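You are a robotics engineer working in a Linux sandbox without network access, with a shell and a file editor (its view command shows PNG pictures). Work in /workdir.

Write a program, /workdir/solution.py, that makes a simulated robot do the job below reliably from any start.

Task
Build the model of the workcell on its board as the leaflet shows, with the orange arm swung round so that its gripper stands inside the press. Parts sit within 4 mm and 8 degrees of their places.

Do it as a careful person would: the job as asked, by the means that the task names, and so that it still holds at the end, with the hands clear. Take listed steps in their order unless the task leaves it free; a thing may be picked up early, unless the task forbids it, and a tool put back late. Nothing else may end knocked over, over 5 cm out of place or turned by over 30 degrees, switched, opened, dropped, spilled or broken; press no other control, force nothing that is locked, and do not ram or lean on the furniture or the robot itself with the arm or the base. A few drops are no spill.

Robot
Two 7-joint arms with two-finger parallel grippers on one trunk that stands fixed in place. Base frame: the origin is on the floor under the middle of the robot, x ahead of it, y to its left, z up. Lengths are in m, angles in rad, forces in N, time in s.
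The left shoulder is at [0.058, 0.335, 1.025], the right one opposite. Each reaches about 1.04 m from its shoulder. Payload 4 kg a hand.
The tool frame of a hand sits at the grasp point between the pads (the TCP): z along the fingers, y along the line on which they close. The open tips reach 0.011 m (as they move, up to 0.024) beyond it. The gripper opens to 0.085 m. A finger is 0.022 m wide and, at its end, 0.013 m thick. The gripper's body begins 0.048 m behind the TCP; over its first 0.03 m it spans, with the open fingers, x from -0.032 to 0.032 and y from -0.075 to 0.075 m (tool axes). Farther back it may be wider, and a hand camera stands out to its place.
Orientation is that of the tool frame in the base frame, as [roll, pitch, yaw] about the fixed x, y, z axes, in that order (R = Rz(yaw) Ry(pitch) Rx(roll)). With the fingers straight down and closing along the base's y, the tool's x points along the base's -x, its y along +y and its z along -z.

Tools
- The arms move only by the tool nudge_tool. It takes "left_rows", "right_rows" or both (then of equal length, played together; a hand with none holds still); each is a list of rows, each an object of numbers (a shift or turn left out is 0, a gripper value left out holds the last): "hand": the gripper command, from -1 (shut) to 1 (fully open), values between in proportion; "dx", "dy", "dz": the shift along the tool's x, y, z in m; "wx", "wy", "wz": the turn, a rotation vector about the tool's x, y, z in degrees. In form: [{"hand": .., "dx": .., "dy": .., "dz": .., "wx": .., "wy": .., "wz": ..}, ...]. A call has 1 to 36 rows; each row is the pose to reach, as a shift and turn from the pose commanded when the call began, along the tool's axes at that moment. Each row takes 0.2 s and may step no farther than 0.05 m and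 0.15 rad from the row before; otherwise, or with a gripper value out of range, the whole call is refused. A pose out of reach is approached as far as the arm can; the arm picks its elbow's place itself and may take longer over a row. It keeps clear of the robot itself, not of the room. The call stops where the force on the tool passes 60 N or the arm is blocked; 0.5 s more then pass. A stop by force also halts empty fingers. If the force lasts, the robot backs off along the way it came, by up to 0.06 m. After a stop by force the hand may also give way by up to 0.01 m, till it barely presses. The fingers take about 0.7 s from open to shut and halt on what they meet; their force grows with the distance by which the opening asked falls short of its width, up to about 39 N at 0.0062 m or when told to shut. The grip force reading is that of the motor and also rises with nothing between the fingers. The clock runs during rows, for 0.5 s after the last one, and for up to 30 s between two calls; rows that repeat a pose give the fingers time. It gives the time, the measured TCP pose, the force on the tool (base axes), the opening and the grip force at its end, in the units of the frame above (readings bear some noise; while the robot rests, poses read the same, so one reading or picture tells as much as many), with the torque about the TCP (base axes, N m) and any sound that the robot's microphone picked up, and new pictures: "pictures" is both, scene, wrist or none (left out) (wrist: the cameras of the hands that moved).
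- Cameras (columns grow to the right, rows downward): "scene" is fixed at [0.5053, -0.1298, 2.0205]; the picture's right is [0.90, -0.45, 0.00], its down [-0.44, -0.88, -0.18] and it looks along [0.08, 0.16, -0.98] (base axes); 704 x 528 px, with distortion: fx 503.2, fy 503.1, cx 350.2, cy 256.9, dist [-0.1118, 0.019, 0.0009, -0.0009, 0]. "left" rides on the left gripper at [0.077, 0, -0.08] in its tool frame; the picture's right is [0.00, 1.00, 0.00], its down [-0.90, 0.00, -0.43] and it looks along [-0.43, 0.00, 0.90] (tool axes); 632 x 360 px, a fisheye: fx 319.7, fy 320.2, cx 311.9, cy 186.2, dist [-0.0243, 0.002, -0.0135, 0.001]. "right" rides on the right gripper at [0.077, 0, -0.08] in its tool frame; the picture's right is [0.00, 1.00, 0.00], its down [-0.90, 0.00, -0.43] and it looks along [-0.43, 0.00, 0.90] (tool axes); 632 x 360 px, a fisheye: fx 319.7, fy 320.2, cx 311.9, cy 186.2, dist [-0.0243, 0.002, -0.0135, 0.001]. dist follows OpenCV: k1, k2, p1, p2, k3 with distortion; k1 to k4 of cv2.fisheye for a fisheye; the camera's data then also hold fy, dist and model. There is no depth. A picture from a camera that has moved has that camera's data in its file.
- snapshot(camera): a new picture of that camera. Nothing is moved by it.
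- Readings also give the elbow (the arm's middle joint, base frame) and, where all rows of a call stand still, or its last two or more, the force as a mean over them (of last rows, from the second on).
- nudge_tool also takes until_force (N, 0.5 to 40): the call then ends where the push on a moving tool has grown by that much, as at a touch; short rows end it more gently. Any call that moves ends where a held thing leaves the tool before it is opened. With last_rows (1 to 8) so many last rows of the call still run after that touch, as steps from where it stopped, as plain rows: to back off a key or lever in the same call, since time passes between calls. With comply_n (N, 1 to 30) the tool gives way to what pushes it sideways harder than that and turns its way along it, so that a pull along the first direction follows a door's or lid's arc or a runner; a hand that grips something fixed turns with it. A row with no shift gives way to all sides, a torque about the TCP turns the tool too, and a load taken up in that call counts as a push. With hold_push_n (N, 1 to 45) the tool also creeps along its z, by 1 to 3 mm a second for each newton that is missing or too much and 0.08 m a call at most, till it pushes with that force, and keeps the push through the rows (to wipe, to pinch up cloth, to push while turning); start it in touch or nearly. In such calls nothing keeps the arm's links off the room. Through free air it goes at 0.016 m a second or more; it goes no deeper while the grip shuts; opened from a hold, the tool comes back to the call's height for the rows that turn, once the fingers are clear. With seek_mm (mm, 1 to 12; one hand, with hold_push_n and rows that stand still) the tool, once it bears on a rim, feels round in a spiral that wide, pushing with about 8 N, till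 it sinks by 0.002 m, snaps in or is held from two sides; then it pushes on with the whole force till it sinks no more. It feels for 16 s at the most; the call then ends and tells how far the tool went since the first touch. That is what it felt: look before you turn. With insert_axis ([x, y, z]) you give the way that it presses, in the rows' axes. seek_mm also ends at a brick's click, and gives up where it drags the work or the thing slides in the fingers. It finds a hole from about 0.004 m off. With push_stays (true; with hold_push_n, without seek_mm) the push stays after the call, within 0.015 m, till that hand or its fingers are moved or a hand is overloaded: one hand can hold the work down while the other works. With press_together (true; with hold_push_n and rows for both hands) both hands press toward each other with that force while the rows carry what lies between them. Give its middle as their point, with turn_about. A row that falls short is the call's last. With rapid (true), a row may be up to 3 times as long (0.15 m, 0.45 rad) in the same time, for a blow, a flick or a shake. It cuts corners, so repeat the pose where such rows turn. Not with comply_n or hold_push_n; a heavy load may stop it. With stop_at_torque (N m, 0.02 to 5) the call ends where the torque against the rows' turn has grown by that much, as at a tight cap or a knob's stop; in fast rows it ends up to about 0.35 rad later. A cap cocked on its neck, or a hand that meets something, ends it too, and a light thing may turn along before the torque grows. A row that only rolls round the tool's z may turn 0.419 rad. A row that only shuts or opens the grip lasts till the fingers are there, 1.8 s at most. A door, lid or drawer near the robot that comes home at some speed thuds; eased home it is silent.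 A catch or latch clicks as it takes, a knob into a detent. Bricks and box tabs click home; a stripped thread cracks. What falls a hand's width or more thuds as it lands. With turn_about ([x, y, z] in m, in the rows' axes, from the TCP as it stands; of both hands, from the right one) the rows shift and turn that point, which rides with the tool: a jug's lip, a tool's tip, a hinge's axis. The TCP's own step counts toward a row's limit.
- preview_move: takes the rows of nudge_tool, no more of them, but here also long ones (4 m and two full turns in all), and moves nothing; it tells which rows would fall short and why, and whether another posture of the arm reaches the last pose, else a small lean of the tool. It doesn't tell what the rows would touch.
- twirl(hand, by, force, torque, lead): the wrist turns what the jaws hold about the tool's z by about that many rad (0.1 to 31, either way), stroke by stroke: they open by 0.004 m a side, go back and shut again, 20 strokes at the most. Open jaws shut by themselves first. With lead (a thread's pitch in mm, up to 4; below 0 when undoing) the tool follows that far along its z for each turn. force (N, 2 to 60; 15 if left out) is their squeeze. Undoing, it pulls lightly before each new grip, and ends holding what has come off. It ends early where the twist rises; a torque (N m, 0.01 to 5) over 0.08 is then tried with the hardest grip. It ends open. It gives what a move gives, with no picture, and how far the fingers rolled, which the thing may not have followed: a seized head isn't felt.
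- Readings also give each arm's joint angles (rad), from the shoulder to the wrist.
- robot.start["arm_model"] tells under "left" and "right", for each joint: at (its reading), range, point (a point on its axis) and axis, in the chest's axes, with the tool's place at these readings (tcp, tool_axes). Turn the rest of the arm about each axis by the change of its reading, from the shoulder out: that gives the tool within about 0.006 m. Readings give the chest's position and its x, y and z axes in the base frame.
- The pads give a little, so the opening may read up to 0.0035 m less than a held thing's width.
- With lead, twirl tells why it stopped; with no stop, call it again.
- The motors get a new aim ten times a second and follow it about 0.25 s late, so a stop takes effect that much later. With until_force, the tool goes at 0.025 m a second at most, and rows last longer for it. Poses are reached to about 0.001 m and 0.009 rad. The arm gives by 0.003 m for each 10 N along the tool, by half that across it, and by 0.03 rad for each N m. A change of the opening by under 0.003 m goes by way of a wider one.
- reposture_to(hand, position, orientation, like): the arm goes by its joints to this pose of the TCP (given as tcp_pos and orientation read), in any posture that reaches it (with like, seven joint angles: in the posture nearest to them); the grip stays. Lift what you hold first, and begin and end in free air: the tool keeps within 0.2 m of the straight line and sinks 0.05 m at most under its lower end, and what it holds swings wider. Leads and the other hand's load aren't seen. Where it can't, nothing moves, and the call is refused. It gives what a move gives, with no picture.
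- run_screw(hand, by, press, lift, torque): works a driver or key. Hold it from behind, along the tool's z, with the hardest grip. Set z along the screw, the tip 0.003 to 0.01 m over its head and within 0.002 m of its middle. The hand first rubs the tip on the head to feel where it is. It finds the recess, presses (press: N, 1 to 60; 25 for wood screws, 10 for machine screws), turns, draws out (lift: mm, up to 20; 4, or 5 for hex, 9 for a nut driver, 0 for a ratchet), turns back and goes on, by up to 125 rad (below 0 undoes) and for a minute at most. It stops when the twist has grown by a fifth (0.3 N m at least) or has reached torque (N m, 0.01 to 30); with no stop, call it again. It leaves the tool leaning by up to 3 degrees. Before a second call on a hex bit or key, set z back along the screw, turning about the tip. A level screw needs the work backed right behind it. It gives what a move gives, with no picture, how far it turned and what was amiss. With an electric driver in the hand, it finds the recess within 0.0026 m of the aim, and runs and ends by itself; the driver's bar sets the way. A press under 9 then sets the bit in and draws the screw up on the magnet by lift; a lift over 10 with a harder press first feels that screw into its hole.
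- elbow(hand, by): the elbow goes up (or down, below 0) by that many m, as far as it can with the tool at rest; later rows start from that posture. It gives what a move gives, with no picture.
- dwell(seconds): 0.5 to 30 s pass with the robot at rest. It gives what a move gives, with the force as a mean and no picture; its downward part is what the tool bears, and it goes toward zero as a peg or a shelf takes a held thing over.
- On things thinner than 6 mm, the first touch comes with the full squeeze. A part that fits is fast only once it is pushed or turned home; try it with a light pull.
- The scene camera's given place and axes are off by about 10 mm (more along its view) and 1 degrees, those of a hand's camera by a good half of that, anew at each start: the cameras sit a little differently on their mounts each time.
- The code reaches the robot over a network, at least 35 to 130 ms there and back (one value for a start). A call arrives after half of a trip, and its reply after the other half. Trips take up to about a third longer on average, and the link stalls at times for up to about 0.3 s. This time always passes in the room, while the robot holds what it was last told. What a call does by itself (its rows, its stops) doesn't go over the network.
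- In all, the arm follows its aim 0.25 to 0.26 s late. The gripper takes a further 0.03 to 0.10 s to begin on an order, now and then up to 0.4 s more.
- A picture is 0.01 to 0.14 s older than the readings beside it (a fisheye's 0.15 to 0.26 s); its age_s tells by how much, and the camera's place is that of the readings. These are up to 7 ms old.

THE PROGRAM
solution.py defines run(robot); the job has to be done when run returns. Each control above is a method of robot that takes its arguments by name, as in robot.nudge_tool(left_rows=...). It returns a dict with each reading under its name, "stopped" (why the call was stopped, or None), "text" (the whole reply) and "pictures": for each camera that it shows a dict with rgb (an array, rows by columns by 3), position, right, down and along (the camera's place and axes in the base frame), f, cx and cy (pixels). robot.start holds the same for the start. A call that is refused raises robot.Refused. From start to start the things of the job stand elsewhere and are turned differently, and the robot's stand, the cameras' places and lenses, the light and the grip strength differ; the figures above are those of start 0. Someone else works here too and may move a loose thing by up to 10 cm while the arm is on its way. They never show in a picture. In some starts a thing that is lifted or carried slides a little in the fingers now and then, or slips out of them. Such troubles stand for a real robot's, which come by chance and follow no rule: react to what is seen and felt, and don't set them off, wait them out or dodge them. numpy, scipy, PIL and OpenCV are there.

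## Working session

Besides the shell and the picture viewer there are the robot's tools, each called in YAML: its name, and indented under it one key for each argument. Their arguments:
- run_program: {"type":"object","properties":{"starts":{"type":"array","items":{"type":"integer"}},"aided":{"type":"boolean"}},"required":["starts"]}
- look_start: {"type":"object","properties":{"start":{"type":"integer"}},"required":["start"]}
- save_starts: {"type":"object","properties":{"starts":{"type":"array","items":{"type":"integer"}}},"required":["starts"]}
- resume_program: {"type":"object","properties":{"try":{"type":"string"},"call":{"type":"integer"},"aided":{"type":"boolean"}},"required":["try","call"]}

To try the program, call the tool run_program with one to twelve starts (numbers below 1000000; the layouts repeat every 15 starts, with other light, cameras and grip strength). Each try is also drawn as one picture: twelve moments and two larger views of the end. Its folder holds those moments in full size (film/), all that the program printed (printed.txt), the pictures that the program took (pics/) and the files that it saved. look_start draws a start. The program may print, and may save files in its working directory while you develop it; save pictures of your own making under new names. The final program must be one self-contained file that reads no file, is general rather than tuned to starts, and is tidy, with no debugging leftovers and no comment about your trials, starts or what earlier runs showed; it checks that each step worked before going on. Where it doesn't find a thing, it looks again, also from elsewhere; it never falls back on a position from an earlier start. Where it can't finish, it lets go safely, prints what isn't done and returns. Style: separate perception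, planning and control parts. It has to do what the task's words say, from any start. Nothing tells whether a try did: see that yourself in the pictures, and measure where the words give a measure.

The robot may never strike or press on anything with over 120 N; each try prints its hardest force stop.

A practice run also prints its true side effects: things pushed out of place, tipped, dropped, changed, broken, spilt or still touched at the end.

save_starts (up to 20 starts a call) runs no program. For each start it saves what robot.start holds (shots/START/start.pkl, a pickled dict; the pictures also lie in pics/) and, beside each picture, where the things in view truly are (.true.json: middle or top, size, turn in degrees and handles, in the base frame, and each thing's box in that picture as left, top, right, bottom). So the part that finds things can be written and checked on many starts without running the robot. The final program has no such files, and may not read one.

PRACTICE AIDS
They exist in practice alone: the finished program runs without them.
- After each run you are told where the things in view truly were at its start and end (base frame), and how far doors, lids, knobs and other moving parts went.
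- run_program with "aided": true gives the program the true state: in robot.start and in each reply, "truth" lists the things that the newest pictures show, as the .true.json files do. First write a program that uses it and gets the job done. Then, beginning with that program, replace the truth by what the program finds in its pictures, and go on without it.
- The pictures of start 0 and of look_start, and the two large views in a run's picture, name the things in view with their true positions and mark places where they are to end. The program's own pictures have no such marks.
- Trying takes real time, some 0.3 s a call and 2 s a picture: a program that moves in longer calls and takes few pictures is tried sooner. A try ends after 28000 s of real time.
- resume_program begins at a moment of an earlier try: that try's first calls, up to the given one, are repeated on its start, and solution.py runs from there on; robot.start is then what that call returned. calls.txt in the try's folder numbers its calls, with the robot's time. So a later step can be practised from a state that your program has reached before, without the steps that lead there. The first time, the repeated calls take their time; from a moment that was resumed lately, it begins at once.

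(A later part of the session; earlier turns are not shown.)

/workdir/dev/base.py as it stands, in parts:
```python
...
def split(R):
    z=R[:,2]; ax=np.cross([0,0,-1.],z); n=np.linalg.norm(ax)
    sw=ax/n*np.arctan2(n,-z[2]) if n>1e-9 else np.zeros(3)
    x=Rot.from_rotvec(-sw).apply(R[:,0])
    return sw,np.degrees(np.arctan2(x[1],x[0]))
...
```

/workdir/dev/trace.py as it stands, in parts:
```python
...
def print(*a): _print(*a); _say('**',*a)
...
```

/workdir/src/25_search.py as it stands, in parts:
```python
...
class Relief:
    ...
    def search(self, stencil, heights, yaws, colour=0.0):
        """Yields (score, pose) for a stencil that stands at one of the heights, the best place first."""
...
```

```bash
cd /workdir; cat src/20_see.py src/25_search.py
```

```text
# ======================================================================================
# Perception
# ======================================================================================

BEVEL = 0.9 * MM


def log_colours(rgb):
    return np.log(rgb + 6) @ np.array([[0, 1, 0], [1, -1, -1], [0, 0, 1]], np.float32)


class View:
    """One picture of a hand's fisheye camera, with the poses of tool and camera and the bench's colour in it."""

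    def __init__(self, picture, tool, gap, pose, wood):
        self.rgb = np.asarray(picture["rgb"])
        self.focal = np.array([picture["f"], picture.get("fy", picture["f"])])
        self.centre = np.array([picture["cx"], picture["cy"]])
        self.bend = np.asarray(picture["dist"], float)
        self.tool, self.gap, self.pose, self.wood = tool, gap, pose, wood
        self.smooth = cv2.GaussianBlur(self.rgb.astype(np.float32), (0, 0), 0.6)
        self.soft = cv2.GaussianBlur(self.smooth, (0, 0), 0.8)
        self.free, self.likenesses = self._unblocked(), {}

    def project(self, points, pose=None):
        local = apply(inverse(self.pose if pose is None else pose), points)
        side = np.hypot(local[..., 0], local[..., 1]) + 1e-12
        angle = np.minimum(np.arctan2(side, local[..., 2]), 1.3)
        square = angle ** 2
        k1, k2, k3, k4 = self.bend[:4]
        scale = angle * (1 + square * (k1 + square * (k2 + square * (k3 + square * k4)))) / side
        return local[..., :2] * scale[..., None] * self.focal + self.centre

    def _unblocked(self):
        """The pixels that show the room: neither the fingers nor the dark corners."""
        height, width = self.rgb.shape[:2]
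        free = np.zeros((height, width), np.uint8)
        cv2.circle(free, tuple(int(c) for c in self.centre), int(self.focal[0] * 0.98), 1, -1)
        free[:4], free[-4:], free[:, :4], free[:, -4:] = 0, 0, 0, 0
        for low, high in hand_boxes(self.gap)[:8]:
            corners = np.array(list(itertools.product(*[np.linspace(a, b, 4) for a, b in zip(low, high)])))
            outline = cv2.convexHull(self.project(apply(self.tool, corners)).round().astype(np.int32))
            cv2.fillConvexPoly(free, outline, 0)
            cv2.polylines(free, [outline], True, 0, 5)
        return free.astype(bool)

    def colours(self, points):
        """The colours that the picture shows at some points, in the terms of COLOURS."""
        return log_colours(self.lookup(self.smooth, self.project(points)))

    def likeness(self, material):
        """From 0 to 1, how much each pixel looks like the material."""
        if material not in self.likenesses:
            low, high = np.transpose(COLOURS[material])
            colours = log_colours(self.smooth) - self.wood
            excess = (colours - np.clip(colours, low, high)) / [0.15, 0.04, 0.05]
            self.likenesses[material] = np.exp(-0.5 * (excess ** 2).sum(2)).astype(np.float32)
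        return self.likenesses[material]

    @staticmethod
    def lookup(image, pixels):
        columns = np.clip(pixels[..., 0] + 0.5, 0, image.shape[1] - 1).astype(int)
        return image[np.clip(pixels[..., 1] + 0.5, 0, image.shape[0] - 1).astype(int), columns]

    def hidden(self, points, others):
        """Which points lie behind the fingers or other things, or outside the picture."""
        hidden = ~self.lookup(self.free, self.project(points))
        rays = points - self.pose[:3, 3]
        for shape, pose in others:
            hidden |= shape.cast(pose, self.pose[:3, 3], unit(rays))[0] < np.linalg.norm(rays, axis=1) - MM
        return hidden


class Edges:
    """Points on edges as a view should show them, each with the direction across its edge in the picture."""

    def __init__(self, view, points, sideways, trust, rise=0):
        self.view, self.points, self.sideways, self.trust = view, points, sideways, trust
        self.rise, self.pixels = rise * np.ones(len(points)), view.project(points)
        along = view.project(points + np.cross(sideways, unit(points - view.pose[:3, 3])) * 0.1 * MM) - self.pixels
        self.across = unit(along[:, ::-1] * [-1, 1])
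        self.across *= np.sign(((view.project(points + sideways * 0.1 * MM) - self.pixels) * self.across).sum(1))[:, None]

    def match(self, reach):
        """How far across each point the picture has its edge (pixels), and a weight for that."""
        steps = np.arange(-reach - 1, reach + 1.01, 0.5)
        if not len(self.points):
            return np.zeros(0), np.zeros(0)
        along = self.across[:, ::-1] * [1, -1]
        line = self.pixels[:, None] + self.across[:, None] * steps[:, None]
        profile = 0
        for side in (-1, 0, 1):
            spots = (line + side * along[:, None]).astype(np.float32)
            profile = profile + cv2.remap(self.view.smooth, spots[..., 0], spots[..., 1], cv2.INTER_CUBIC) / 3
        slope = profile[:, 2:] - profile[:, :-2]
        strength = np.sqrt((slope ** 2).mean(2)) * (slope[..., 2] * self.rise[:, None] >= 0)
        before, here, after = strength[:, :-2], strength[:, 1:-1], strength[:, 2:]
        merit = np.where((here >= before) & (here > after), here, 0) * np.exp(-0.5 * (steps[2:-2] / reach) ** 2)
        rows, best = np.arange(len(merit)), merit.argmax(1)
        before, here, after = before[rows, best], here[rows, best], after[rows, best]
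        offset = steps[2:-2][best] + 0.25 * (after - before) / np.maximum(2 * here - before - after, 1e-6)
        weight = np.clip((here - 2.5) / 8, 0, 1) * (merit[rows, best] > 0) * self.trust
        return np.where(weight > 0, offset, 0), weight

    def motion(self, pivot):
        """Pixels across the edges for each unit of shift, and of turn about the pivot."""
        shift = np.stack([((self.view.project(self.points + 1e-5 * axis) - self.pixels) * self.across).sum(1)
                          for axis in np.eye(3)], axis=1) / 1e-5
        return np.c_[shift, np.cross(self.points - pivot, shift)]


def edges_of(view, shape, pose, others=(), lone=True):
    """The edges of a shape that a view should show; if lone, only those with no other edge close beside them."""
    eye, points = view.pose[:3, 3], apply(pose, shape.edge_points)
    keep = view.lookup(view.free, view.project(points))
    points, tangents = points[keep], shape.edge_tangents[keep] @ pose[:3, :3].T
    reach, rays = np.linalg.norm(points - eye, axis=1), unit(points - eye)
    sideways = np.cross(rays, tangents)
    good, sideways = np.linalg.norm(sideways, axis=1) > 0.3, unit(sideways)
    probes = unit(rays + sideways * (np.array([-2.4, -0.4, 0.4, 2.4]) / view.focal[0])[:, None, None])
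    distance, normal, material, smooth = [
        values.reshape(4, len(points), *values.shape[1:]) for values in shape.cast(pose, eye, probes.reshape(-1, 3))]
    distance = np.minimum(distance, 9.0)

    def differ(a, b):
        bent = (normal[a] * normal[b]).sum(1) < np.where(smooth[a] & smooth[b], 0.3, 0.9)
        spot = probes[b] * distance[b, :, None] - probes[a] * distance[a, :, None]
        apart = np.abs((spot * normal[a]).sum(1)) > 3 * MM
        return (material[a] != material[b]) | ((material[a] != NOTHING) & (bent | apart))

    good &= differ(1, 2) & (np.abs(np.minimum(distance[1], distance[2]) - reach) < 1.5 * MM)
    if lone:
        good &= ~differ(0, 1) & ~differ(2, 3)
    for side in (-4, 4):
        good[good] = ~view.hidden(points[good] + sideways[good] * (side * reach[good] / view.focal[0])[:, None], others)
    # Edges are rounded and lit from above, so the line between a top and a side shows a little down the side.
    crease = (np.abs(distance[1:3] - reach) < 3 * MM).all(0) & (((normal[2] - normal[1]) * sideways).sum(1) > 0.2)
    upper = np.where(normal[1][:, 2:] > normal[2][:, 2:], normal[1], normal[2])
    points = points - BEVEL * upper * (crease * np.abs(normal[1][:, 2] - normal[2][:, 2]))[:, None]
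    rise = RISES[material[1], material[2]]
    return Edges(view, points[good], sideways[good], np.where(crease, 0.5, 1.0)[good], rise[good])


def solve(rows, offsets, weights, stiffness, pull, scale):
    """Robust least squares with a prior. Gives the step and its information matrix."""
    step = np.zeros(rows.shape[1])
    for width in (3, 2, 1.4, 1, 1, 1):
        trust = weights / (1 + ((offsets - rows @ step) / (scale * width)) ** 2) ** 2 / (2 * scale) ** 2
        information = rows.T @ (rows * trust[:, None]) + stiffness
        step = np.linalg.solve(information, rows.T @ (offsets * trust) + stiffness @ pull)
    return step, information


def slack(shift, turn, axes=np.eye(3)):
    """The stiffness of a prior with these spreads (mm, degrees) along and about the given axes."""
    stiffness = np.zeros((6, 6))
    stiffness[:3, :3] = axes @ np.diag(1 / (np.ones(3) * shift * MM) ** 2) @ axes.T
    stiffness[3:, 3:] = axes @ np.diag(1 / np.radians(np.ones(3) * turn) ** 2) @ axes.T
    return stiffness


class Fit:
    """A fitted pose, which of its edge points were found in place, and the pose's spread."""

    def __init__(self, pose, found, information):
        self.pose, self.found, self.count = pose, found, len(found)
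        self.support, self.evidence = found.sum() / max(self.count, 1), 2 * found.sum() - self.count
        self.spread = np.sqrt(np.diag(np.linalg.inv(information)))


def fit_edges(edges_at, pose, stiffness, reaches):
    """Moves a pose till its edges, which a function lists view by view, lie on those in the pictures."""
    expected = pose
    for reach in reaches:
        by_view = edges_at(pose)
        offsets, weights = np.hstack([edges.match(reach) for edges in by_view])
        rows = np.vstack([edges.motion(pose[:3, 3]) for edges in by_view])
        scale = reach / 4 + 0.3 * (len(by_view) > 1)
        step, information = solve(rows, offsets, weights, stiffness, step_between(pose, expected), scale)
        pose = moved(pose, step, pose[:3, 3])
    return Fit(pose, (np.abs(offsets - rows @ step) < 0.3 + scale) & (weights > 0.1), information)


def fit_pose(views, shape, pose, stiffness, others=(), reaches=(5, 3, 2, 2)):
    return fit_edges(lambda now: [edges_of(view, shape, now, others) for view in views], pose, stiffness, reaches)


def colour_share(views, shape, pose, others=()):
    """How well the pictures show the shape's colours where it would be, from 0 to 1."""
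    some = slice(None, None, 1 + len(shape.face_points) // 1000)
    points, normals = apply(pose, shape.face_points[some]), shape.face_normals[some] @ pose[:3, :3].T
    values = [np.zeros(1)]
    for view in views:
        eye = view.pose[:3, 3]
        rays = unit(points - eye)
        seen = np.flatnonzero((normals * rays).sum(1) < -0.25)
        seen = seen[shape.cast(pose, eye, rays[seen])[0] > np.linalg.norm(points[seen] - eye, axis=1) - MM]
        seen = seen[~view.hidden(points[seen], others)]
        pixels, materials = view.project(points[seen]), shape.face_materials[some][seen]
        values += [view.lookup(view.likeness(material), pixels[materials == material]) for material in set(materials)]
    return np.concatenate(values).mean()


class Stencil:
    """A shape as it looks from straight above: its edges, and spots on its top faces."""

    def __init__(self, shape, rest, ceiling=np.inf):
        self.rest = rest
        eye = apply(rest, shape.middle) + 5 * UP

        def tops(points):
            rays = unit(points - eye)
            distance, _, material, _ = shape.cast(rest, eye, rays)
            return eye[2] + rays[:, 2] * np.minimum(distance, 9.0), material

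        points = apply(rest, shape.edge_points)
        across = np.cross(UP, shape.edge_tangents @ rest[:3, :3].T)
        level = np.linalg.norm(across, axis=1) > 0.5
        points, across = points[level], unit(across[level])
        (left, one), (right, other) = tops(points + across * MM), tops(points - across * MM)
        keep = (np.abs(np.maximum(left, right) - points[:, 2]) < 2 * MM) & (points[:, 2] < ceiling)
        keep &= (np.abs(left - right) > 3 * MM) | (one != other)
        keep = self._some(np.flatnonzero(keep), 70)
        self.edges, self.bearings = points[keep], np.arctan2(across[keep, 1], across[keep, 0])
        points = apply(rest, shape.face_points)
        keep = points[:, 2] < ceiling
        for aside in np.array([(1, 0, 0), (-1, 0, 0), (0, 1, 0), (0, -1, 0)]) * 1.2 * MM:
            height, material = tops(points + aside)
            keep &= (np.abs(height - points[:, 2]) < 2.5 * MM) & (material == shape.face_materials)
        keep = self._some(np.flatnonzero(keep), 40)
        self.spots, self.materials = points[keep], shape.face_materials[keep]
        self.radius = np.linalg.norm(self.edges[:, :2], axis=1).max()

    @staticmethod
    def _some(rows, count):
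        return np.random.default_rng(0).permutation(rows)[:count]


# The ways in which a thing may be on the bench: upright, in any steady pose, on top of another, or propped up.
STANDING, LYING, PERCHED, LEANING = range(4)
FALLEN = (LYING, PERCHED, LEANING)


@functools.cache
def stencils(kind, way=STANDING):
    """Stencils of a kind of thing: upright, in each of its steady poses, or in slanting poses of all sorts."""
    shape = SHAPES[kind]
    if way == STANDING:
        return [Stencil(shape, np.eye(4), ceiling=0.13)]
    if way != LEANING:
        return [Stencil(shape, rest) for rest in shape.rests]
    downs = [spin(np.radians(around) * UP) @ spin([0, tilt, 0]) @ -UP for tilt in np.radians(np.arange(15, 180, 15))
             for around in np.linspace(0, 360, 4 * round(6 * np.sin(tilt)), endpoint=False) if around < PERIODS[kind]]
    return [Stencil(shape, shape.laid(down)) for down in downs]


class Relief:
    """What some views show on level planes over a patch of the table, for sliding stencils across."""

    STOREY, MESH = 4 * MM, 6

    def __init__(self, views, low, high, margin, cell=2 * MM):
        self.views, self.cell, self.border, self.layers = views, cell, int(margin / cell) + 2, {}
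        self.low, self.size = np.asarray(low), ((np.asarray(high) - low) / cell).astype(int) + 1
        meshes = np.indices((self.size + 2 * self.border) // self.MESH + 1).transpose(1, 2, 0)
        self.nodes = self.low + cell * ((meshes + 0.5) * self.MESH - 0.5 - self.border)

    def _pixels(self, view, height):
        """Where a view shows the cells at a height; worked out at the nodes of a coarser mesh."""
        pixels = view.project(np.dstack([self.nodes, np.full(self.nodes.shape[:2], height)]))
        return cv2.resize(pixels.astype(np.float32), None, fx=self.MESH, fy=self.MESH)

    def layer(self, height, material=None):
        """The mean over the views of how much a plane looks like a material, or else of its edges' directions."""
        key = (round(height / self.STOREY), material)
        if key not in self.layers:
            total, count = 0, 0
            for view in self.views:
                pixels = self._pixels(view, key[0] * self.STOREY)
                seen = cv2.remap(view.free.astype(np.float32), pixels, None, cv2.INTER_NEAREST)
                if material is None:
                    flat = cv2.remap(view.soft, pixels, None, cv2.INTER_LINEAR)
                    dx, dy = [cv2.Sobel(flat, cv2.CV_32F, *order, scale=0.25) for order in ((0, 1), (1, 0))]
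                    xx, yy, xy = [(a * b).mean(2) for a, b in ((dx, dx), (dy, dy), (dx, dy))]
                    value = np.stack([xx - yy, 2 * xy]) / (xx + yy + 12 ** 2)
                else:
                    value = cv2.remap(view.likeness(material), pixels, None, cv2.INTER_LINEAR)[None]
                total, count = total + value * seen, count + seen
            mean = (total / np.maximum(count, min(1.5, len(self.views)))).astype(np.float32)
            self.layers[key] = [cv2.GaussianBlur(plane, (0, 0), 0.8) for plane in mean]
        return self.layers[key]

    def _scores(self, stencil, pose, colour):
        terms = []
        for point, bearing in zip(apply(pose, stencil.edges), 2 * (stencil.bearings + np.radians(yaw_of(pose)))):
            terms += [(point, plane, share / len(stencil.edges))
                      for plane, share in zip(self.layer(point[2]), (np.cos(bearing), np.sin(bearing)))]
        for point, material in zip(apply(pose, stencil.spots), stencil.materials if colour else ()):
            terms.append((point, self.layer(point[2], material)[0], colour / len(stencil.spots)))
        scores = np.zeros(self.size, np.float32)
        for point, plane, weight in terms:
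            i, j = np.round(point[:2] / self.cell).astype(int) + self.border
            cv2.scaleAdd(plane[i:i + self.size[0], j:j + self.size[1]], float(weight), scores, scores)
        return scores

    def search(self, stencil, heights, yaws, colour=0.0):
        """Yields (score, pose) for a stencil that stands at one of the heights, the best place first."""
        poses = [frame((0, 0, height), yaw) for height in heights for yaw in yaws]
        best, which = np.full(self.size, -np.inf, np.float32), np.zeros(self.size, int)
        for number, pose in enumerate(poses):
            scores = self._scores(stencil, pose, colour)
            which[scores > best], best = number, np.maximum(best, scores)
        peaks = np.argwhere(best == maximum_filter(best, 7))
        for i, j in peaks[np.argsort(-best[tuple(peaks.T)])[:100]]:
            place = [*(self.low + self.cell * np.array([i, j])), 0]
            yield best[i, j], shifted(poses[which[i, j]], place) @ stencil.rest


def find_board(view, guess=None):
    """The board's pose as one view has it, near a guess or anywhere on the bench; None if it is not there."""
    stencil = stencils("board")[0]
    if guess is None:
        relief = Relief([view], *BENCH[:, :2], stencil.radius, 5 * MM)
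        _, guess = next(relief.search(stencil, np.arange(*BENCH[:, 2], 0.016), np.arange(0, 360, 3)))
    relief = Relief([view], guess[:2, 3] - 0.04, guess[:2, 3] + 0.04, stencil.radius, 3 * MM)
    _, pose = next(relief.search(stencil, guess[2, 3] + np.arange(-3, 4) * 0.008, yaw_of(guess) + np.arange(-3, 4)))
    fit = fit_pose([view], SHAPES["board"], pose, slack(10, 2), reaches=(8, 6, 4, 3, 2, 2))
    return fit if fit.support > 0.6 and fit.count > 120 else None


def wood_colour(views, board):
    """The colour that a camera gives to the bench around the board."""
    spots = np.mgrid[-0.4:0.4:0.01, -0.3:0.3:0.01, :1].reshape(3, -1).T
    spots = apply(board, spots[SHAPES["board"].depth(spots) > 0.02] - BOARD_THICKNESS * MM * UP)
    spots = spots[spots[:, 0] > apply(board, SHAPES["board"].corners)[:, 0].min()]
    return np.median(np.vstack([view.colours(spots[~view.hidden(spots, ())]) for view in views]), axis=0)


def calibrate(sightings, mounts):
    """The board's pose and the cameras' places on the hands that agree best with (side, view, fit) sightings."""
    sides, first = list(mounts), sightings[0][2].pose

    def unpack(x):
        return (frame(first[:3, 3] + x[:3], yaw_of(first) + np.degrees(x[3])),
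                {side: mounts[side] @ frame(part[:3], rotation=spin(part[3:]))
                 for side, part in zip(sides, x[4:].reshape(-1, 6))})

    def errors(x):
        board, found = unpack(x)
        rows = [x[4:] / np.tile([8, 8, 8, 15, 15, 15], len(sides)) / MM]
        for side, view, fit in sightings:
            step = step_between(view.tool @ found[side] @ inverse(view.pose) @ fit.pose, board)
            rows.append(step / np.hypot(np.array([0.7, 0.7, 0.6, 2, 2, 1.7]) * MM, 3 * fit.spread))
        return np.concatenate(rows)

    return unpack(least_squares(errors, np.zeros(4 + 6 * len(sides)), loss="soft_l1", f_scale=2, x_scale=MM).x)
```

```bash
cd /workdir; cat src/28_scene.py; cat dev/trace.py dev/drop.py dev/fences.py dev/mess.py dev/tr.sh
```

```text
def like(name, pose, other):
    """Of the poses that come to the same for a symmetric part, the one whose turn is nearest to another's."""
    period = PERIODS[kind_of(name)]
    return pose @ frame(yaw=period * np.round(wrap(yaw_of(other) - yaw_of(pose)) / period))


def best_views(views, shape, pose, others, count):
    """The views that show most of a shape, and from nearest."""
    points = apply(pose, shape.face_points[::20])
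    return sorted(views, key=lambda view: np.linalg.norm(view.pose[:3, 3] - points.mean(0))
                  + view.hidden(points, others).mean())[:count]


def locate(view, shape, pose, holder, others):
    """The pose of a part that another hand holds, which may sag or have turned in that hand's grip."""
    turns = [np.zeros(3), *np.radians(5) * np.vstack([np.eye(3), -np.eye(3)])]
    starts = [moved(pose, np.r_[0, 0, 0, holder[:3, :3] @ turn], holder[:3, 3]) for turn in turns]
    fits = [fit_pose([view], shape, start, slack(1.5, 1.5), others, (10, 6, 4, 2, 2)) for start in starts]
    best = max(fits, key=lambda fit: fit.support - 0.08 * (fit is not fits[0]))
    return best.pose if best.support > 0.45 else pose


class Scene:
    """What is known of the bench: the poses of the board and of the things that have been found."""

    def __init__(self, board):
        self.poses, self.fitted, self.held, self.spots = {"board": board}, set(), None, []
        self.table, self.board_seen = board[2, 3] - BOARD_THICKNESS * MM, board

    def things(self, *left_out):
        """Shapes and poses of the things that can hide others."""
        return [(shape_of(name), pose) for name, pose in self.poses.items() if name not in ("board", *left_out)]

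    def outward(self):
        """The level direction from the press to the pedestal. The orange arm points against it."""
        return unit((self.poses["pedestal"] - self.poses["press"])[:3, 3] * [1, 1, 0])

    def goal(self, name):
        """Where a part belongs on the part that bears it."""
        joint = JOINTS[name]
        goal = self.poses[joint.base] @ frame(np.array(joint.place) * MM)
        if name in SAGS:
            x, y, _ = self.outward()
            goal = turned(goal, np.degrees(np.arctan2(y, x)) - yaw_of(goal), goal[:3, 3])
        return goal

    def nearest_goal(self, name, pose):
        return like(name, self.goal(name), pose)

    def on_board(self, points):
        board = SHAPES["board"]
        return (np.abs(apply(inverse(self.poses["board"]), points)[..., :2]) < board.high[:2]).all(-1)

    @staticmethod
    def laid_down(name, pose, height):
        """The steady pose of a part on a level at some height that is most like the given pose."""
        shape = shape_of(name)
        rest = max(shape.rests, key=lambda rest: rest[2, :3] @ pose[2, :3])
        tilt = Rotation.align_vectors([UP], [pose[:3, :3] @ rest[2, :3]])[0].as_rotvec()
        level = moved(pose, np.r_[0, 0, 0, tilt], apply(pose, shape.middle))
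        return shifted(level, UP * (height - apply(level, shape.corners)[:, 2].min()))

    def settled(self, name, pose):
        """The pose in which a part rests on the table or the board, if there is one close to the given pose."""
        middle = shape_of(name).middle
        for height in (self.table, self.poses["board"][2, 3]):
            laid = self.laid_down(name, pose, height)
            if abs(apply(laid - pose, middle)[2]) < 4 * MM and np.linalg.norm(step_between(pose, laid)[3:]) < 0.06:
                return laid
        return pose

    def _has_room(self, name, pose):
        """Whether a thing could be there: borne by the table or by another thing, and not inside one."""
        shape = shape_of(name)
        points = apply(pose, (shape.face_points - 1.5 * MM * shape.face_normals)[::5])
        if "leaflet" in self.poses and name != "leaflet":
            local, leaflet = apply(inverse(self.poses["leaflet"]), points.mean(0)), SHAPES["leaflet"]
            if abs(local[0]) < leaflet.high[0] and local[1] > leaflet.low[1]:
                return False
        depths = [other.depth(apply(inverse(place), points))
                  for other, place in [*self.things(name), (SHAPES["board"], self.poses["board"])]
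                  if np.linalg.norm(apply(place, other.middle) - points.mean(0)) < other.radius + shape.radius]
        borne = points[:, 2].min() < self.table + 9 * MM or any(depth.min() < 9 * MM for depth in depths)
        return borne and all((depth < 0).mean() < 0.1 for depth in depths)

    def _guesses(self, name, relief, way):
        """The best (score, pose) matches of a thing's stencils for one way of being on the bench."""
        kind, guesses = kind_of(name), []
        levels = [self.table] + [self.poses["board"][2, 3]] * (way != STANDING)
        if way == PERCHED:
            levels = [apply(self.poses[other], shape_of(other).corners)[:, 2].max()
                      for other in ("conveyor", "vat", "crown") if other in self.poses and other != name]
        for stencil, level in itertools.product(stencils(kind, way), levels):
            step = np.clip(np.degrees(4 * MM / stencil.radius), 3, 10)
            yaws = np.arange(0, 360 if tilt_of(stencil.rest) else PERIODS[kind], step)
            found = relief.search(stencil, [level], yaws, colour=0.7)
            guesses += itertools.islice((guess for guess in found if self._has_room(name, guess[1])), 3)
        return sorted(guesses, key=lambda guess: -guess[0])[:25 if way == LEANING else 10]

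    def find(self, name, relief, ways=(STANDING,)):
        """Searches a patch for a thing in one way of being there after the other, till it shows clearly.

        A pose that it is already thought to have takes part as a guess."""
        shape, others, found = shape_of(name), self.things(name), []
        for way in ways:
            guesses = self._guesses(name, relief, way)
            if name in self.poses:
                guesses.append((max([0] + [score for score, _ in guesses]), self.poses.pop(name)))
            stiffness = slack([4, 4, 0.3], [0.05, 0.05, 6]) if way == STANDING else slack([4, 4, 3], [4, 4, 6])
            for score, pose in guesses:
                views = best_views(relief.views, shape, pose, (), 4)
                fit = fit_pose(views, shape, pose, stiffness, others, (7, 5) * (way == LEANING) + (4, 3, 2, 2))
                merit = fit.support * min(1, 0.3 + colour_share(views, shape, fit.pose, others), fit.count / 100)
                if merit > (0.3 if name == "leaflet" else 0.5):
                    found.append((score + merit * (name != "leaflet"), merit, fit))
            if any(merit > 0.75 for _, merit, _ in found):
                break
        if found:
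            place = apply(max(found, key=lambda entry: entry[0])[2].pose, shape.middle)
            rivals = [fit for *_, fit in found if np.linalg.norm(apply(fit.pose, shape.middle) - place) < 0.015]
            pose = max(rivals, key=lambda fit: fit.evidence).pose
            self.poses[name] = like(name, self.settled(name, pose), self.poses["board"])
        return bool(found)

    def at_goal(self, name, place):
        """Whether a place is so near to a part's goal that the part may have got in there."""
        ready = JOINTS[name].base in (*self.fitted, "board") and (name not in SAGS or "press" in self.poses)
        return ready and np.linalg.norm(self.goal(name)[:2, 3] - place[:2]) < 0.03 + shape_of(name).radius

    def find_all(self, views):
        """Searches the whole bench for the things that are still missing. Gives the names of those not found."""
        if "leaflet" not in self.poses:
            self.find("leaflet", Relief(views, BENCH[0, :2], BENCH[1, :2] + [0.1, 0], 0.25, 4 * MM))
        relief = Relief(views, *BENCH[:, :2], 0.11)
        missing = [name for name in JOINTS if name not in self.poses and not self.find(name, relief)]
        parts = self.things("leaflet")
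        self.spots = [np.r_[apply(pose, shape.middle)[:2], self.table] for shape, pose in parts]
        corners = np.vstack([apply(pose, shape.corners) for shape, pose in [*parts, (SHAPES["board"], self.poses["board"])]])
        self.extent = corners[:, :2].min(0) + 0.02, corners[:, :2].max(0) - 0.02
        fences = ["right fence", "left fence"]
        if all(name in self.poses and name not in self.fitted for name in fences):
            self.poses.update(zip(fences, sorted((self.poses[name] for name in fences), key=lambda pose: pose[1, 3])))
        return missing

    def steady(self, view, load=()):
        """Corrects a view's pose by where it shows the board, which is loose and may have been pushed a little."""
        board, others, fits = self.poses["board"], self.things() + list(load), []
        for x, y in sorted(itertools.product(range(-8, 9, 4), repeat=2), key=np.linalg.norm):
            start = shifted(self.board_seen, [x * MM, y * MM, 0])
            fits.append(fit_pose([view], SHAPES["board"], start, slack(1.8, [0.2, 0.2, 0.4]), others, (6, 4, 2, 2)))
            if fits[-1].support > 0.84 or fits[-1].count < 60:
                break
        fit = max(fits, key=lambda fit: fit.support)
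        if fit.support > 0.5 and fit.count > 60:
            view.pose = board @ inverse(fit.pose) @ view.pose
            if np.linalg.norm((fit.pose - self.board_seen)[:2, 3]) > 3.5 * MM and fit.count > 200:
                self.board_seen = frame([*fit.pose[:2, 3], board[2, 3]], yaw_of(fit.pose))

    def catch_up(self):
        """Moves the board, and all that is on it, to where it was last seen."""
        motion = self.board_seen @ inverse(self.poses["board"])
        riders = [name for name, pose in self.poses.items() if self.on_board(pose[:3, 3])]
        self.poses.update({name: motion @ self.poses[name] for name in riders})

    def refit(self, name, views, stiffness, reaches, load=()):
        return fit_pose(views, shape_of(name), self.poses[name], stiffness, self.things(name) + list(load), reaches)

    def check(self, name, views, load=()):
        """Measures a part at its goal, where it may also sit high or askew. True if it is well seated."""
        shape, joint, others = shape_of(name), JOINTS[name], self.things(name) + list(load)
        seat = self.nearest_goal(name, self.poses.pop(name, self.poses["board"]))
        self.fitted.discard(name)
        seat = seat @ SAGS.get(name, np.eye(4))
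        stiffness = slack([1.5, 1.5, 1], [0.5, 1, 2], seat[:3, :3]) if name in SAGS else slack([1.5, 1.5, 0.5], [0.2, 0.2, 2])
        best = fit_pose(views, shape, seat, stiffness, others, (6, 4, 2, 2))
        if best.support < 0.85:
            starts = [seat @ frame(UP * joint.depth * MM)]
            for axis, corner in itertools.product((0, 1), (shape.low, shape.high)):
                edge = np.eye(3)[axis] * corner[axis]
                tilt = np.cross(UP, unit(edge)) * min(joint.depth * MM / (shape.high - shape.low)[axis], 0.25)
                starts += [seat @ moved(np.eye(4), np.r_[unit(edge) * -slip * MM, tilt * share], edge)
                           for slip, share in ((0, 0.5), (0, 1), (5, 1), (8, 1.4))]
            fits = [fit_pose(views, shape, start, slack(3, 2.5), others, (8, 5, 3, 2, 2)) for start in starts]
            askew = max(fits, key=lambda fit: fit.found.sum())
            if askew.support > best.support + 0.15 / np.sqrt(len(views)) and askew.count > 0.7 * best.count:
                best = askew
        if best.support > 0.4 and best.support * colour_share(views, shape, best.pose, others) > 0.27:
            self.poses[name], step = best.pose, step_between(seat, best.pose)
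            if np.linalg.norm(step[:3]) < 3.2 * MM and np.linalg.norm(step[3:]) < np.radians(5):
                self.fitted.add(name)
        return name in self.fitted

    def unsettled(self, views):
        """The fitted parts that the views do not show where they were. A part that bears a good one is good."""
        names, bearers = [], set()
        for name in [name for name in reversed(JOINTS) if name in self.fitted]:
            shape, pose, others = shape_of(name), self.poses[name], self.things(name)
            fit = fit_pose(best_views(views, shape, pose, others, 3), shape, pose, slack(1, 1), others, (4, 2, 2))
            if name in bearers or fit.support > 0.45 or fit.count < 50:
                bearers.add(JOINTS[name].base)
            else:
                names.insert(0, name)
        return names

    def gone(self, view, load=()):
        """The loose parts that the view should show well, but does not."""
        names = []
        for name in set(self.poses) & set(JOINTS) - self.fitted:
            points = apply(self.poses[name], shape_of(name).face_points[::20])
            others = self.things(name) + list(load)
            if np.linalg.norm(points.mean(0) - view.pose[:3, 3]) < 0.35 and view.hidden(points, others).mean() < 0.4:
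                fit = self.refit(name, [view], slack([2, 2, 0.5], [0.1, 0.1, 2]), (5, 3, 2), load)
                colour = colour_share([view], shape_of(name), fit.pose, others)
                if fit.count > 20 and fit.support < 0.4 and colour < 0.3:
                    names.append(name)
        return names


class Load:
    """A part between the fingers, kept as its pose in the frame of the hand's camera.

    The edges in the first picture serve as marks, by which later pictures show whether the part has slid."""

    def __init__(self, name, view, expected, stiffness, others):
        self.name, self.shape = name, shape_of(name)
        along = unit(np.cross(UP, view.tool[:3, 1]))
        fits = [fit_pose([view], self.shape, shifted(expected, along * shift * MM), stiffness, others)
                for shift in (0, -2, 2, -4, 4, -7, 7, -10, 10)]
        best = max(fits, key=lambda fit: fit.support - 25 * abs((fit.pose - expected)[:3, 3] @ along))
        self.place, self.support = inverse(view.pose) @ best.pose, best.support
        edges = edges_of(view, self.shape, best.pose, others, lone=False)
        offsets, weights = edges.match(2)
        ranges = np.linalg.norm(edges.points - view.pose[:3, 3], axis=1)
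        marks = edges.points + edges.sideways * (offsets * ranges / view.focal[0])[:, None]
        keep = weights > 0.25
        self.marks = apply(inverse(best.pose), marks[keep])
        self.sideways, self.telling = edges.sideways[keep] @ best.pose[:3, :3], np.abs(edges.across[keep, 1]) > 0.5

    def seen_from(self, camera):
        return camera @ self.place

    def shows_peg(self, view):
        """Whether a peg fills the part's socket. Past a peg that has missed, the orange arm shows through it."""
        pose = self.seen_from(view.pose)
        hole = apply(pose, [(x * MM, y * MM, 0) for x in range(-3, 4) for y in (-2, 0, 2)])
        rim = apply(pose, [(x * MM, y * MM, self.shape.high[2]) for x in (-7, 7) for y in (-3, 0, 3)])
        hole = hole[~view.hidden(hole, [(self.shape, pose)])]
        return len(hole) > 0 and view.colours(hole)[:, 1].mean() < view.colours(rim)[:, 1].mean() + 0.05

    def _slides(self, view, xs, zs, turns):
        """Poses that the part may have slid to, and the stiffness of a fit that lets it slide."""
        pose, axes = self.seen_from(view.pose), view.tool[:3, :3]
        starts = [moved(pose, np.r_[axes @ [x * MM, 0, z * MM], axes[:, 1] * np.radians(turn)], view.tool[:3, 3])
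                  for x, z, turn in itertools.product(xs, zs, turns)]
        return starts, slack([3, 0.3, 3], [0.3, 3, 0.3], axes)

    def _fit_marks(self, views, pose, stiffness, reaches):
        def marks_at(now):
            return [Edges(view, apply(now, self.marks), self.sideways @ now[:3, :3].T, 1.0) for view in views]

        return fit_edges(marks_at, pose, stiffness, reaches)

    def unmoved(self, view):
        kept = self._fit_marks([view], self.seen_from(view.pose), slack(0.15, 0.1), (2, 2))
        return kept.found[self.telling].sum() > 0.75 * self.telling.sum()

    def follow(self, view, *more):
        """Takes note if the part has slid or turned between the pads. False if the marks do not show any more.

        More views, before other backgrounds, keep edges behind the part from passing for its own."""
        views = [view, *more]
        for other in more:
            other.pose = view.pose
        kept = self._fit_marks(views, self.seen_from(view.pose), slack(0.15, 0.1), (2, 2))
        starts, stiffness = self._slides(view, (0, -5, 5), (0, 4, 8, 12), (0, -4, 4, -8, 8, -13, 13, -19, 19))
        slid = max((self._fit_marks(views, start, stiffness, (8, 5, 3, 2, 2)) for start in starts),
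                   key=lambda fit: fit.found.sum() / len(views) - 100 * np.linalg.norm((fit.pose - kept.pose)[:3, 3]))
        if (slid.found.sum() - kept.found.sum()) / len(views) > 0.2 * self.telling.sum() + 3:
            self.place = inverse(view.pose) @ slid.pose
        return max(kept.support, slid.support) > 0.4

    def follow_from_aside(self, view, aside, others):
        """The same for a flat part, which its own hand sees edge-on, by a view from the other hand."""
        starts, stiffness = self._slides(view, (0,), (0, 6, 12), (0, -6, 6, -13, 13, -20, 20))
        best = fit_pose([aside], self.shape, starts[0], stiffness, others, (3, 2, 2))
        if best.support < 0.7:
            fits = [fit_pose([aside], self.shape, start, stiffness, others, (8, 5, 3, 2, 2)) for start in starts]
            best = max([best, *fits], key=lambda fit: fit.found.sum())
        if best.support > 0.4:
            self.place = inverse(view.pose) @ best.pose
        return best.support > 0.4


import pickle as _pk, time as _tm, traceback as _tb
np.set_printoptions(suppress=True,precision=2,linewidth=220)
_T={'t':0,'n':0,'pic':0,'views':[],'j':[]}; _log=open('trace.txt','w'); _print=print
def _say(*a): _print(f"[{_T['n']:3d} {_T['t']:5.1f}]",*a,file=_log,flush=True)
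def print(*a): _print(*a); _say('**',*a)
def _wrap(cls,name,after):
    old=getattr(cls,name)
    def new(self,*a,**k):
        r=old(self,*a,**k); after(self,r,*a,**k); return r
    setattr(cls,name,new)
class _Rob:
    def __init__(s,r): s.r=r; s.start=r.start; s.Refused=r.Refused
    def __getattr__(s,n):
        def f(**k):
            r=getattr(s.r,n)(**k); _T['n']+=1; _T['t']=r.get('t',_T['t']); _T['truth']=r.get('truth') or _T.get('truth')
            side='left' if 'left_rows' in k else 'right'
            extra=[l for l in r['text'].split('\n') if l and not l.startswith(('left_','right_','chest','t:','truth')) and not l.startswith('done') and 'joints allow' not in l]
            if n=='nudge_tool' and (r['stopped'] or 'hold_push_n' in k or 'until_force' in k or any(w in ' '.join(extra) for w in ('reach','short','sound','click','thud'))):
                _say('  call',{a:b for a,b in k.items() if 'rows' not in a and 'axis' not in a},np.array(r[side+'_tcp_pos'])*1e3,'F',r[side+'_force'],'M',r[side+'_torque'],'gap',r[side+'_finger_gap'],' | '.join(extra).replace('the force on the tool changed by as much as was asked; the commanded pose now lies on the row\'s line, as far along as the tool got','touch').replace('; the commanded pose is now the measured one','')[:250])
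            if n=='reposture_to': print('reposture',k['hand'])
            if n=='nudge_tool': _T['j'].append((_T['n'],side,*r[side+'_joint angles'],*r[side+'_tcp_pos'],*r[side+'_orientation']))
            return r
        return f
import weakref as _wr
def _keep(v):
    box=[v.pose]; _boxes[v]=box; return box
_boxes=_wr.WeakKeyDictionary()
def _setattr(s,k,v):
    object.__setattr__(s,k,v)
    if k=='pose' and s in _boxes: _boxes[s][0]=v
View.__setattr__=_setattr
def _d(a,b): s=step_between(a,b); return np.r_[s[:3]*1e3,np.degrees(s[3:])]
def _look(s,v): _T['views'].append(dict(n=_T['n'],side=s.side,rgb=v.rgb,f=v.focal,c=v.centre,bend=v.bend,tool=v.tool,gap=v.gap,view=_keep(v),truth=_T.get('truth'),poses=dict(_B.scene.poses) if _B.scene else None,load=(_B.load.name,_B.load.place) if _B.load else None))
_wrap(Arm,'look',_look)
_fp=fit_pose
def fit_pose(views,shape,pose,*a,**k):
    f=_fp(views,shape,pose,*a,**k); import sys; who=sys._getframe(1).f_code.co_name; who2=sys._getframe(2).f_code.co_name
    if (who=='check' and len(a[-1])==4) or (who=='follow_from_aside' and len(a[-1])==3) or who=='unsettled' or (who=='refit' and who2!='gone'): _say('  fit',who,who2,[n for n in SHAPES if SHAPES[n] is shape][0],f'{f.support:.2f}/{f.count}',_d(pose,f.pose))
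    return f
_wrap(Load,'__init__',lambda s,r,name,view,exp,st,o:_say('load',name,f'{s.support:.2f} gap {view.gap*1e3:.1f}',_d(exp,s.seen_from(view.pose)),'in tool',(inverse(view.tool)@s.seen_from(view.pose))[:3,3]*1e3))
_N={'model press':'press','model press crown':'crown','model cabinet':'cabinet','model vat':'vat','model conveyor':'conveyor','model fence':'fence','model pedestal':'pedestal','orange model arm':'arm','orange model forearm':'forearm','model gripper':'gripper'}
def _err(name,P):
    m=apply(P,shape_of(name).middle); c=[t for t in _T.get('truth') or () if _N.get(t['name'])==kind_of(name)]
    if not c: return ''
    t=min(c,key=lambda t:np.linalg.norm(m-t['centre'])); return f"ERR {(m-t['centre'])*1e3} tilt {tilt_of(P):.1f}/{t['tilt']}"
_wrap(Builder,'_measure',lambda s,r,arm,t,w:_say(' measure',_d(r[1],r[0]),_err(t.name,r[0])))
_fo=Load.follow
def _follow(s,v,*m):
    a=s.seen_from(v.pose); r=_fo(s,v,*m); d=_d(a,s.seen_from(v.pose)); _say(' follow',len(m))
    if not r or np.abs(d).max()>1e-6: print(s.name,'SLID' if r else 'no marks',d)
    return r
Load.follow=_follow
_ck=Scene.check
def _check(s,n,views,*a):
    r=_ck(s,n,views,*a); _say('check',n,r,len(views),*((_d(s.nearest_goal(n,s.poses[n]),s.poses[n]),_err(n,s.poses[n])) if n in s.poses else ())); return r
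Scene.check=_check
_wrap(Builder,'_line_up',lambda s,r,*a,**k:_say(' seated tool',r[:3,3]*1e3))
_wrap(Builder,'survey',lambda s,r:_say('survey',{n:(p[:3,3]*1e3).round(1).tolist()+[round(float(yaw_of(p)),1)] for n,p in s.scene.poses.items()}))
_wrap(Scene,'find',lambda s,r,n,rel,fallen=False:fallen and _say('find',n,r,len(rel.views),f'cpu {_tm.process_time():.0f}',*((s.poses[n][:3,3]*1e3,s.poses[n][:3,2],yaw_of(s.poses[n]),_err(n,s.poses[n])) if r else ())))
def _desc(t,P):
    a=t.aligned(P)@t.grip.pose; b=t.goal@t.grip.pose; d=lambda T:np.linalg.norm(T[:3,3]-HAND*T[:3,2]-SHOULDERS[t.side])*1e3; ln=lambda T:np.degrees(np.arccos(min(1,-T[2,2])))*np.sign(T[2,0])
    return f"{t.side} c0 w{t.grip.width*1e3:.0f} s{t.grip.spot*1e3} tw{t.twist} lean{ln(a):.0f}>{ln(b):.0f} h{heading_and_swing(a)[0]:.0f}>{heading_and_swing(b)[0]:.0f} r{d(a):.0f}>{d(b):.0f} final {t.final}"+(' => '+_desc(t.onward,t.goal) if t.onward else '')
def _plan(s,t):
    if t is None: return _say('plan none')
    _say('PLAN',s.name,_desc(t,s.scene.poses[s.name]).replace('c0',f'c{s.cost:.1f}',1))
_loc=locate
def locate(view,shape,pose,*a):
    r=_loc(view,shape,pose,*a); _say(' locate',_d(pose,r),_err(_B.load.name,r)); return r
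_wrap(Planner,'drag',lambda s,d:_say('PLAN drag',s.name,d and (round(s.cost,1),d.side,d.tool[:3,3]*1e3,round(np.degrees(np.arccos(-d.tool[2,2]))),d.shifts[-1]*1e3,len(d.shifts)))); _wrap(Planner,'transfer',_plan); _wrap(Planner,'aside',lambda s,t,p:_plan(s,t))
def _home(s,r,v):
    try: F,G=_tp('forearm'),_tp('gripper'); _say(' shows_peg',r,'true rel',(inverse(F@frame((-.093,0,.0042)))@G)[:3,3]*1e3,round(tilt_of(F)))
    except Exception: _say(' shows_peg',r)
_wrap(Load,'shows_peg',_home)
def _tp(name):
    t=[t for t in _T['truth'] if _N.get(t['name'])==name][0]
    return frame(t['centre'],t['yaw'],spin([0,-np.radians(t['tilt']),0]))@frame(-SHAPES[name].middle)
_st=Scene.steady
def _steady(s,v,*a):
    b=s.board_seen; p=v.pose; _st(s,v,*a)
    if v.pose is p: _say('  not steadied')
    if s.board_seen is not b: _say('** board moved',_d(b,s.board_seen))
Scene.steady=_steady
_bi=Builder.__init__
def _init(s,r):
    global _B; _B=s; _bi(s,r)
Builder.__init__=_init
_run=run
def run(robot):
    try: _run(_Rob(robot))
    except Exception: print(_tb.format_exc()[-900:])
    finally:
        for d in _T['views']: d['pose']=d.pop('view')[0]
        _pk.dump(dict(views=_T['views'],joints=_T['j'],mounts={k:a.mount for k,a in _B.arms.items()}),open('log.pkl','wb')); _print('cpu',round(_tm.process_time()),'MB',__import__('resource').getrusage(0).ru_maxrss//1024)

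_messed=set(); _car=Builder._carry
def _carry(s,arm,pose):
    name=s.load.name
    if name in _messed or name not in MESS: return _car(s,arm,pose)
    _messed.add(name); rng=np.random.default_rng(int(arm.tool[0,3]*1e3)+SEED)
    held=s._held(arm); points=np.vstack([hand_points(round(arm.gap,3)),apply(held,s.load.shape.face_points)])
    s._use(arm.side); legs=route(s.scene,arm.side,arm.tool,arm.heading,within_reach(arm.side,pose@inverse(held)),points)
    u=rng.uniform(0.25,0.95); arm.move(legs[0][1:],0.025); arm.move(legs[1][1:max(2,int(u*len(legs[1])))],0.025)
    arm.set_gap(min(arm.gap+0.012,WIDEST)); _say('MESSED',name,round(u,2),arm.tool[:3,3]*1e3)
    arm.move([within_reach(arm.side,shifted(arm.tool,UP*0.05))],0.02); arm.set_gap(0); raise Trouble('dropped')
Builder._carry=_carry
Builder.ATTEMPTS=9
SEED=0
MESS=('conveyor','press','vat','right fence','left fence','pedestal','arm','forearm','gripper','crown','cabinet')
MESS=('right fence','left fence'); Builder.ATTEMPTS=14
_und=Builder.undone
Builder.undone=lambda s:[n for n in _und(s) if n in list(JOINTS)[:5]]

_rng=np.random.default_rng(7); _messed=set(); _stp=Builder._step
def _step(s,name,barred):
    sc=s.scene
    if name in MESS and name not in _messed and all(n in sc.poses for n in JOINTS):
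        _messed.add(name); rng=np.random.default_rng(int(sc.poses[name][0,3]*1e3)+SEED)
        P=Planner(sc,name); start=sc.poses[name]; sh=shape_of(name); best=None
        picks=P._picks(start,60 if 'fence' in name else 20)
        opts=[(a,*o) for a in range(2) for o in P._assorted(picks,a)]; opts.sort(key=lambda o:o[2]); opts=opts[:8]
        for _ in range(3000):
            a,g,c,d=opts[rng.integers(len(opts))]; ax=rng.uniform(0,2*np.pi); ang=np.radians(rng.uniform(*MESS[name]))
            mid=apply(start,sh.middle); G=moved(turned(start,d['twist'],mid),np.r_[-0.04*(mid[0]>0.8),0,0,ang*np.cos(ax),ang*np.sin(ax),0],mid)
            pts=np.vstack([apply(G,sh.points),apply(G@g.pose,hand_points(WIDEST))]); G=shifted(G,UP*max(P.floor.lack(pts,22),P.clutter.lack(pts,22)))
            if apply(G,sh.corners)[:,2].min()<sc.table+0.05 and strain(SIDES[a],G@g.pose)<4: best=Transfer(name,SIDES[a],g,goal=G,**d); break
        if best:
            arm=s._use(best.side); s._take(arm,best); s._carry(arm,best.goal); arm.set_gap(min(best.grip.width+0.04,WIDEST)); _say('MESSED',name,round(np.degrees(ang)))
            s.load=sc.held=None; s._lose(name,arm.tool[:3,3]); arm.move([within_reach(arm.side,shifted(arm.tool,way_back(arm.tool)*0.06))],0.015); return
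    return _stp(s,name,barred)
Builder._step=_step
Builder.ATTEMPTS=9
SEED=0
MESS={n:(55,110) for n in ('conveyor','press','vat','right fence','left fence','pedestal','arm','forearm','gripper','crown','cabinet')}
#!/bin/sh
grep 'MESSED\|\*\*\|PLAN\|plan none\|find ' /workdir/runs/$1*/trace.txt | sed -e 's/PLAN //; s/ final / /g; s/ r[0-9]*>[0-9]*//g; s/\(\.[0-9]\)[0-9]\{5,\}/\1/; s/; the commanded.*//; s/ cpu [0-9]*//; s/np.float64//g; s/array//g; s/  */ /g; s/^\[ *\([0-9]*\) *[0-9.]*\]/\1/' | cut -c1-165
```

```bash
cd /workdir; cat > dev/z1.py <<'E'
import glob,re,collections,numpy as np
R=collections.defaultdict(list)
for f in sorted(glob.glob('/workdir/runs/0[12][0-9]*/trace.txt')):
    if int(f.split('/')[3][:3])<16: continue
    name=None; seat=None; last=None
    for l in open(f):
        m=re.search(r'\] load (\D+?) \d',l)
        if m: name=m.group(1)
        m=re.search(r'seated tool \[(.*)\]',l)
        if m: seat=float(m.group(1).split()[2]); 
        m=re.search(r"call \{'hold_push_n': 5[^}]*\} \[(.*?)\]",l)
        if m and seat: last=float(m.group(1).split()[2])-seat
        m=re.search(r'\] check (\D+?) (True|False)',l)
        if m and last is not None: R[m.group(1),m.group(2)].append(last); last=None
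for k in sorted(R): print(k,len(R[k]),np.round(np.percentile(R[k],[0,10,50,90,97,100]),1))
E
python dev/z1.py; ls runs | tail -30
```

```text
('arm', 'True') 19 [-1.6 -0.   1.2  4.7  7.5 10.7]
('cabinet', 'False') 2 [-1.2 -0.9  0.6  2.1  2.3  2.5]
('cabinet', 'True') 7 [-4.4 -1.9  0.5  1.8  2.   2.1]
('conveyor', 'False') 1 [3.9 3.9 3.9 3.9 3.9 3.9]
('conveyor', 'True') 18 [-0.8 -0.4  0.8  2.4  3.   3.3]
('crown', 'True') 8 [-1.  -0.8  1.1  1.9  2.4  2.6]
('forearm', 'False') 2 [0.6 1.4 4.5 7.7 8.2 8.5]
('forearm', 'True') 18 [-0.9 -0.   0.9  2.8  3.5  4. ]
('left fence', 'True') 13 [-1.4 -0.   0.8  1.7  1.9  2. ]
('pedestal', 'True') 19 [-1.2 -0.2  0.4  1.5  1.9  2.1]
('press', 'True') 28 [-1.7 -0.9  0.5  2.   2.1  2.6]
('right fence', 'True') 15 [-0.5 -0.1  1.2  2.5  3.   3. ]
('vat', 'True') 18 [-1.9 -1.   0.   0.9  1.5  1.8]
017_start19
018_start19
018_start2
018_start33
018_start35
019_start2
019_start35
020_start2
020_start36
020_start37
020_start38
021_start40
021_start41
021_start42
021_start43
021_start44
021_start45
021_start46
022_start47
022_start48
022_start49
022_start50
023_start51
023_start52
023_start53
023_start54
024_start51
024_start53
024_start54
024_start55
```

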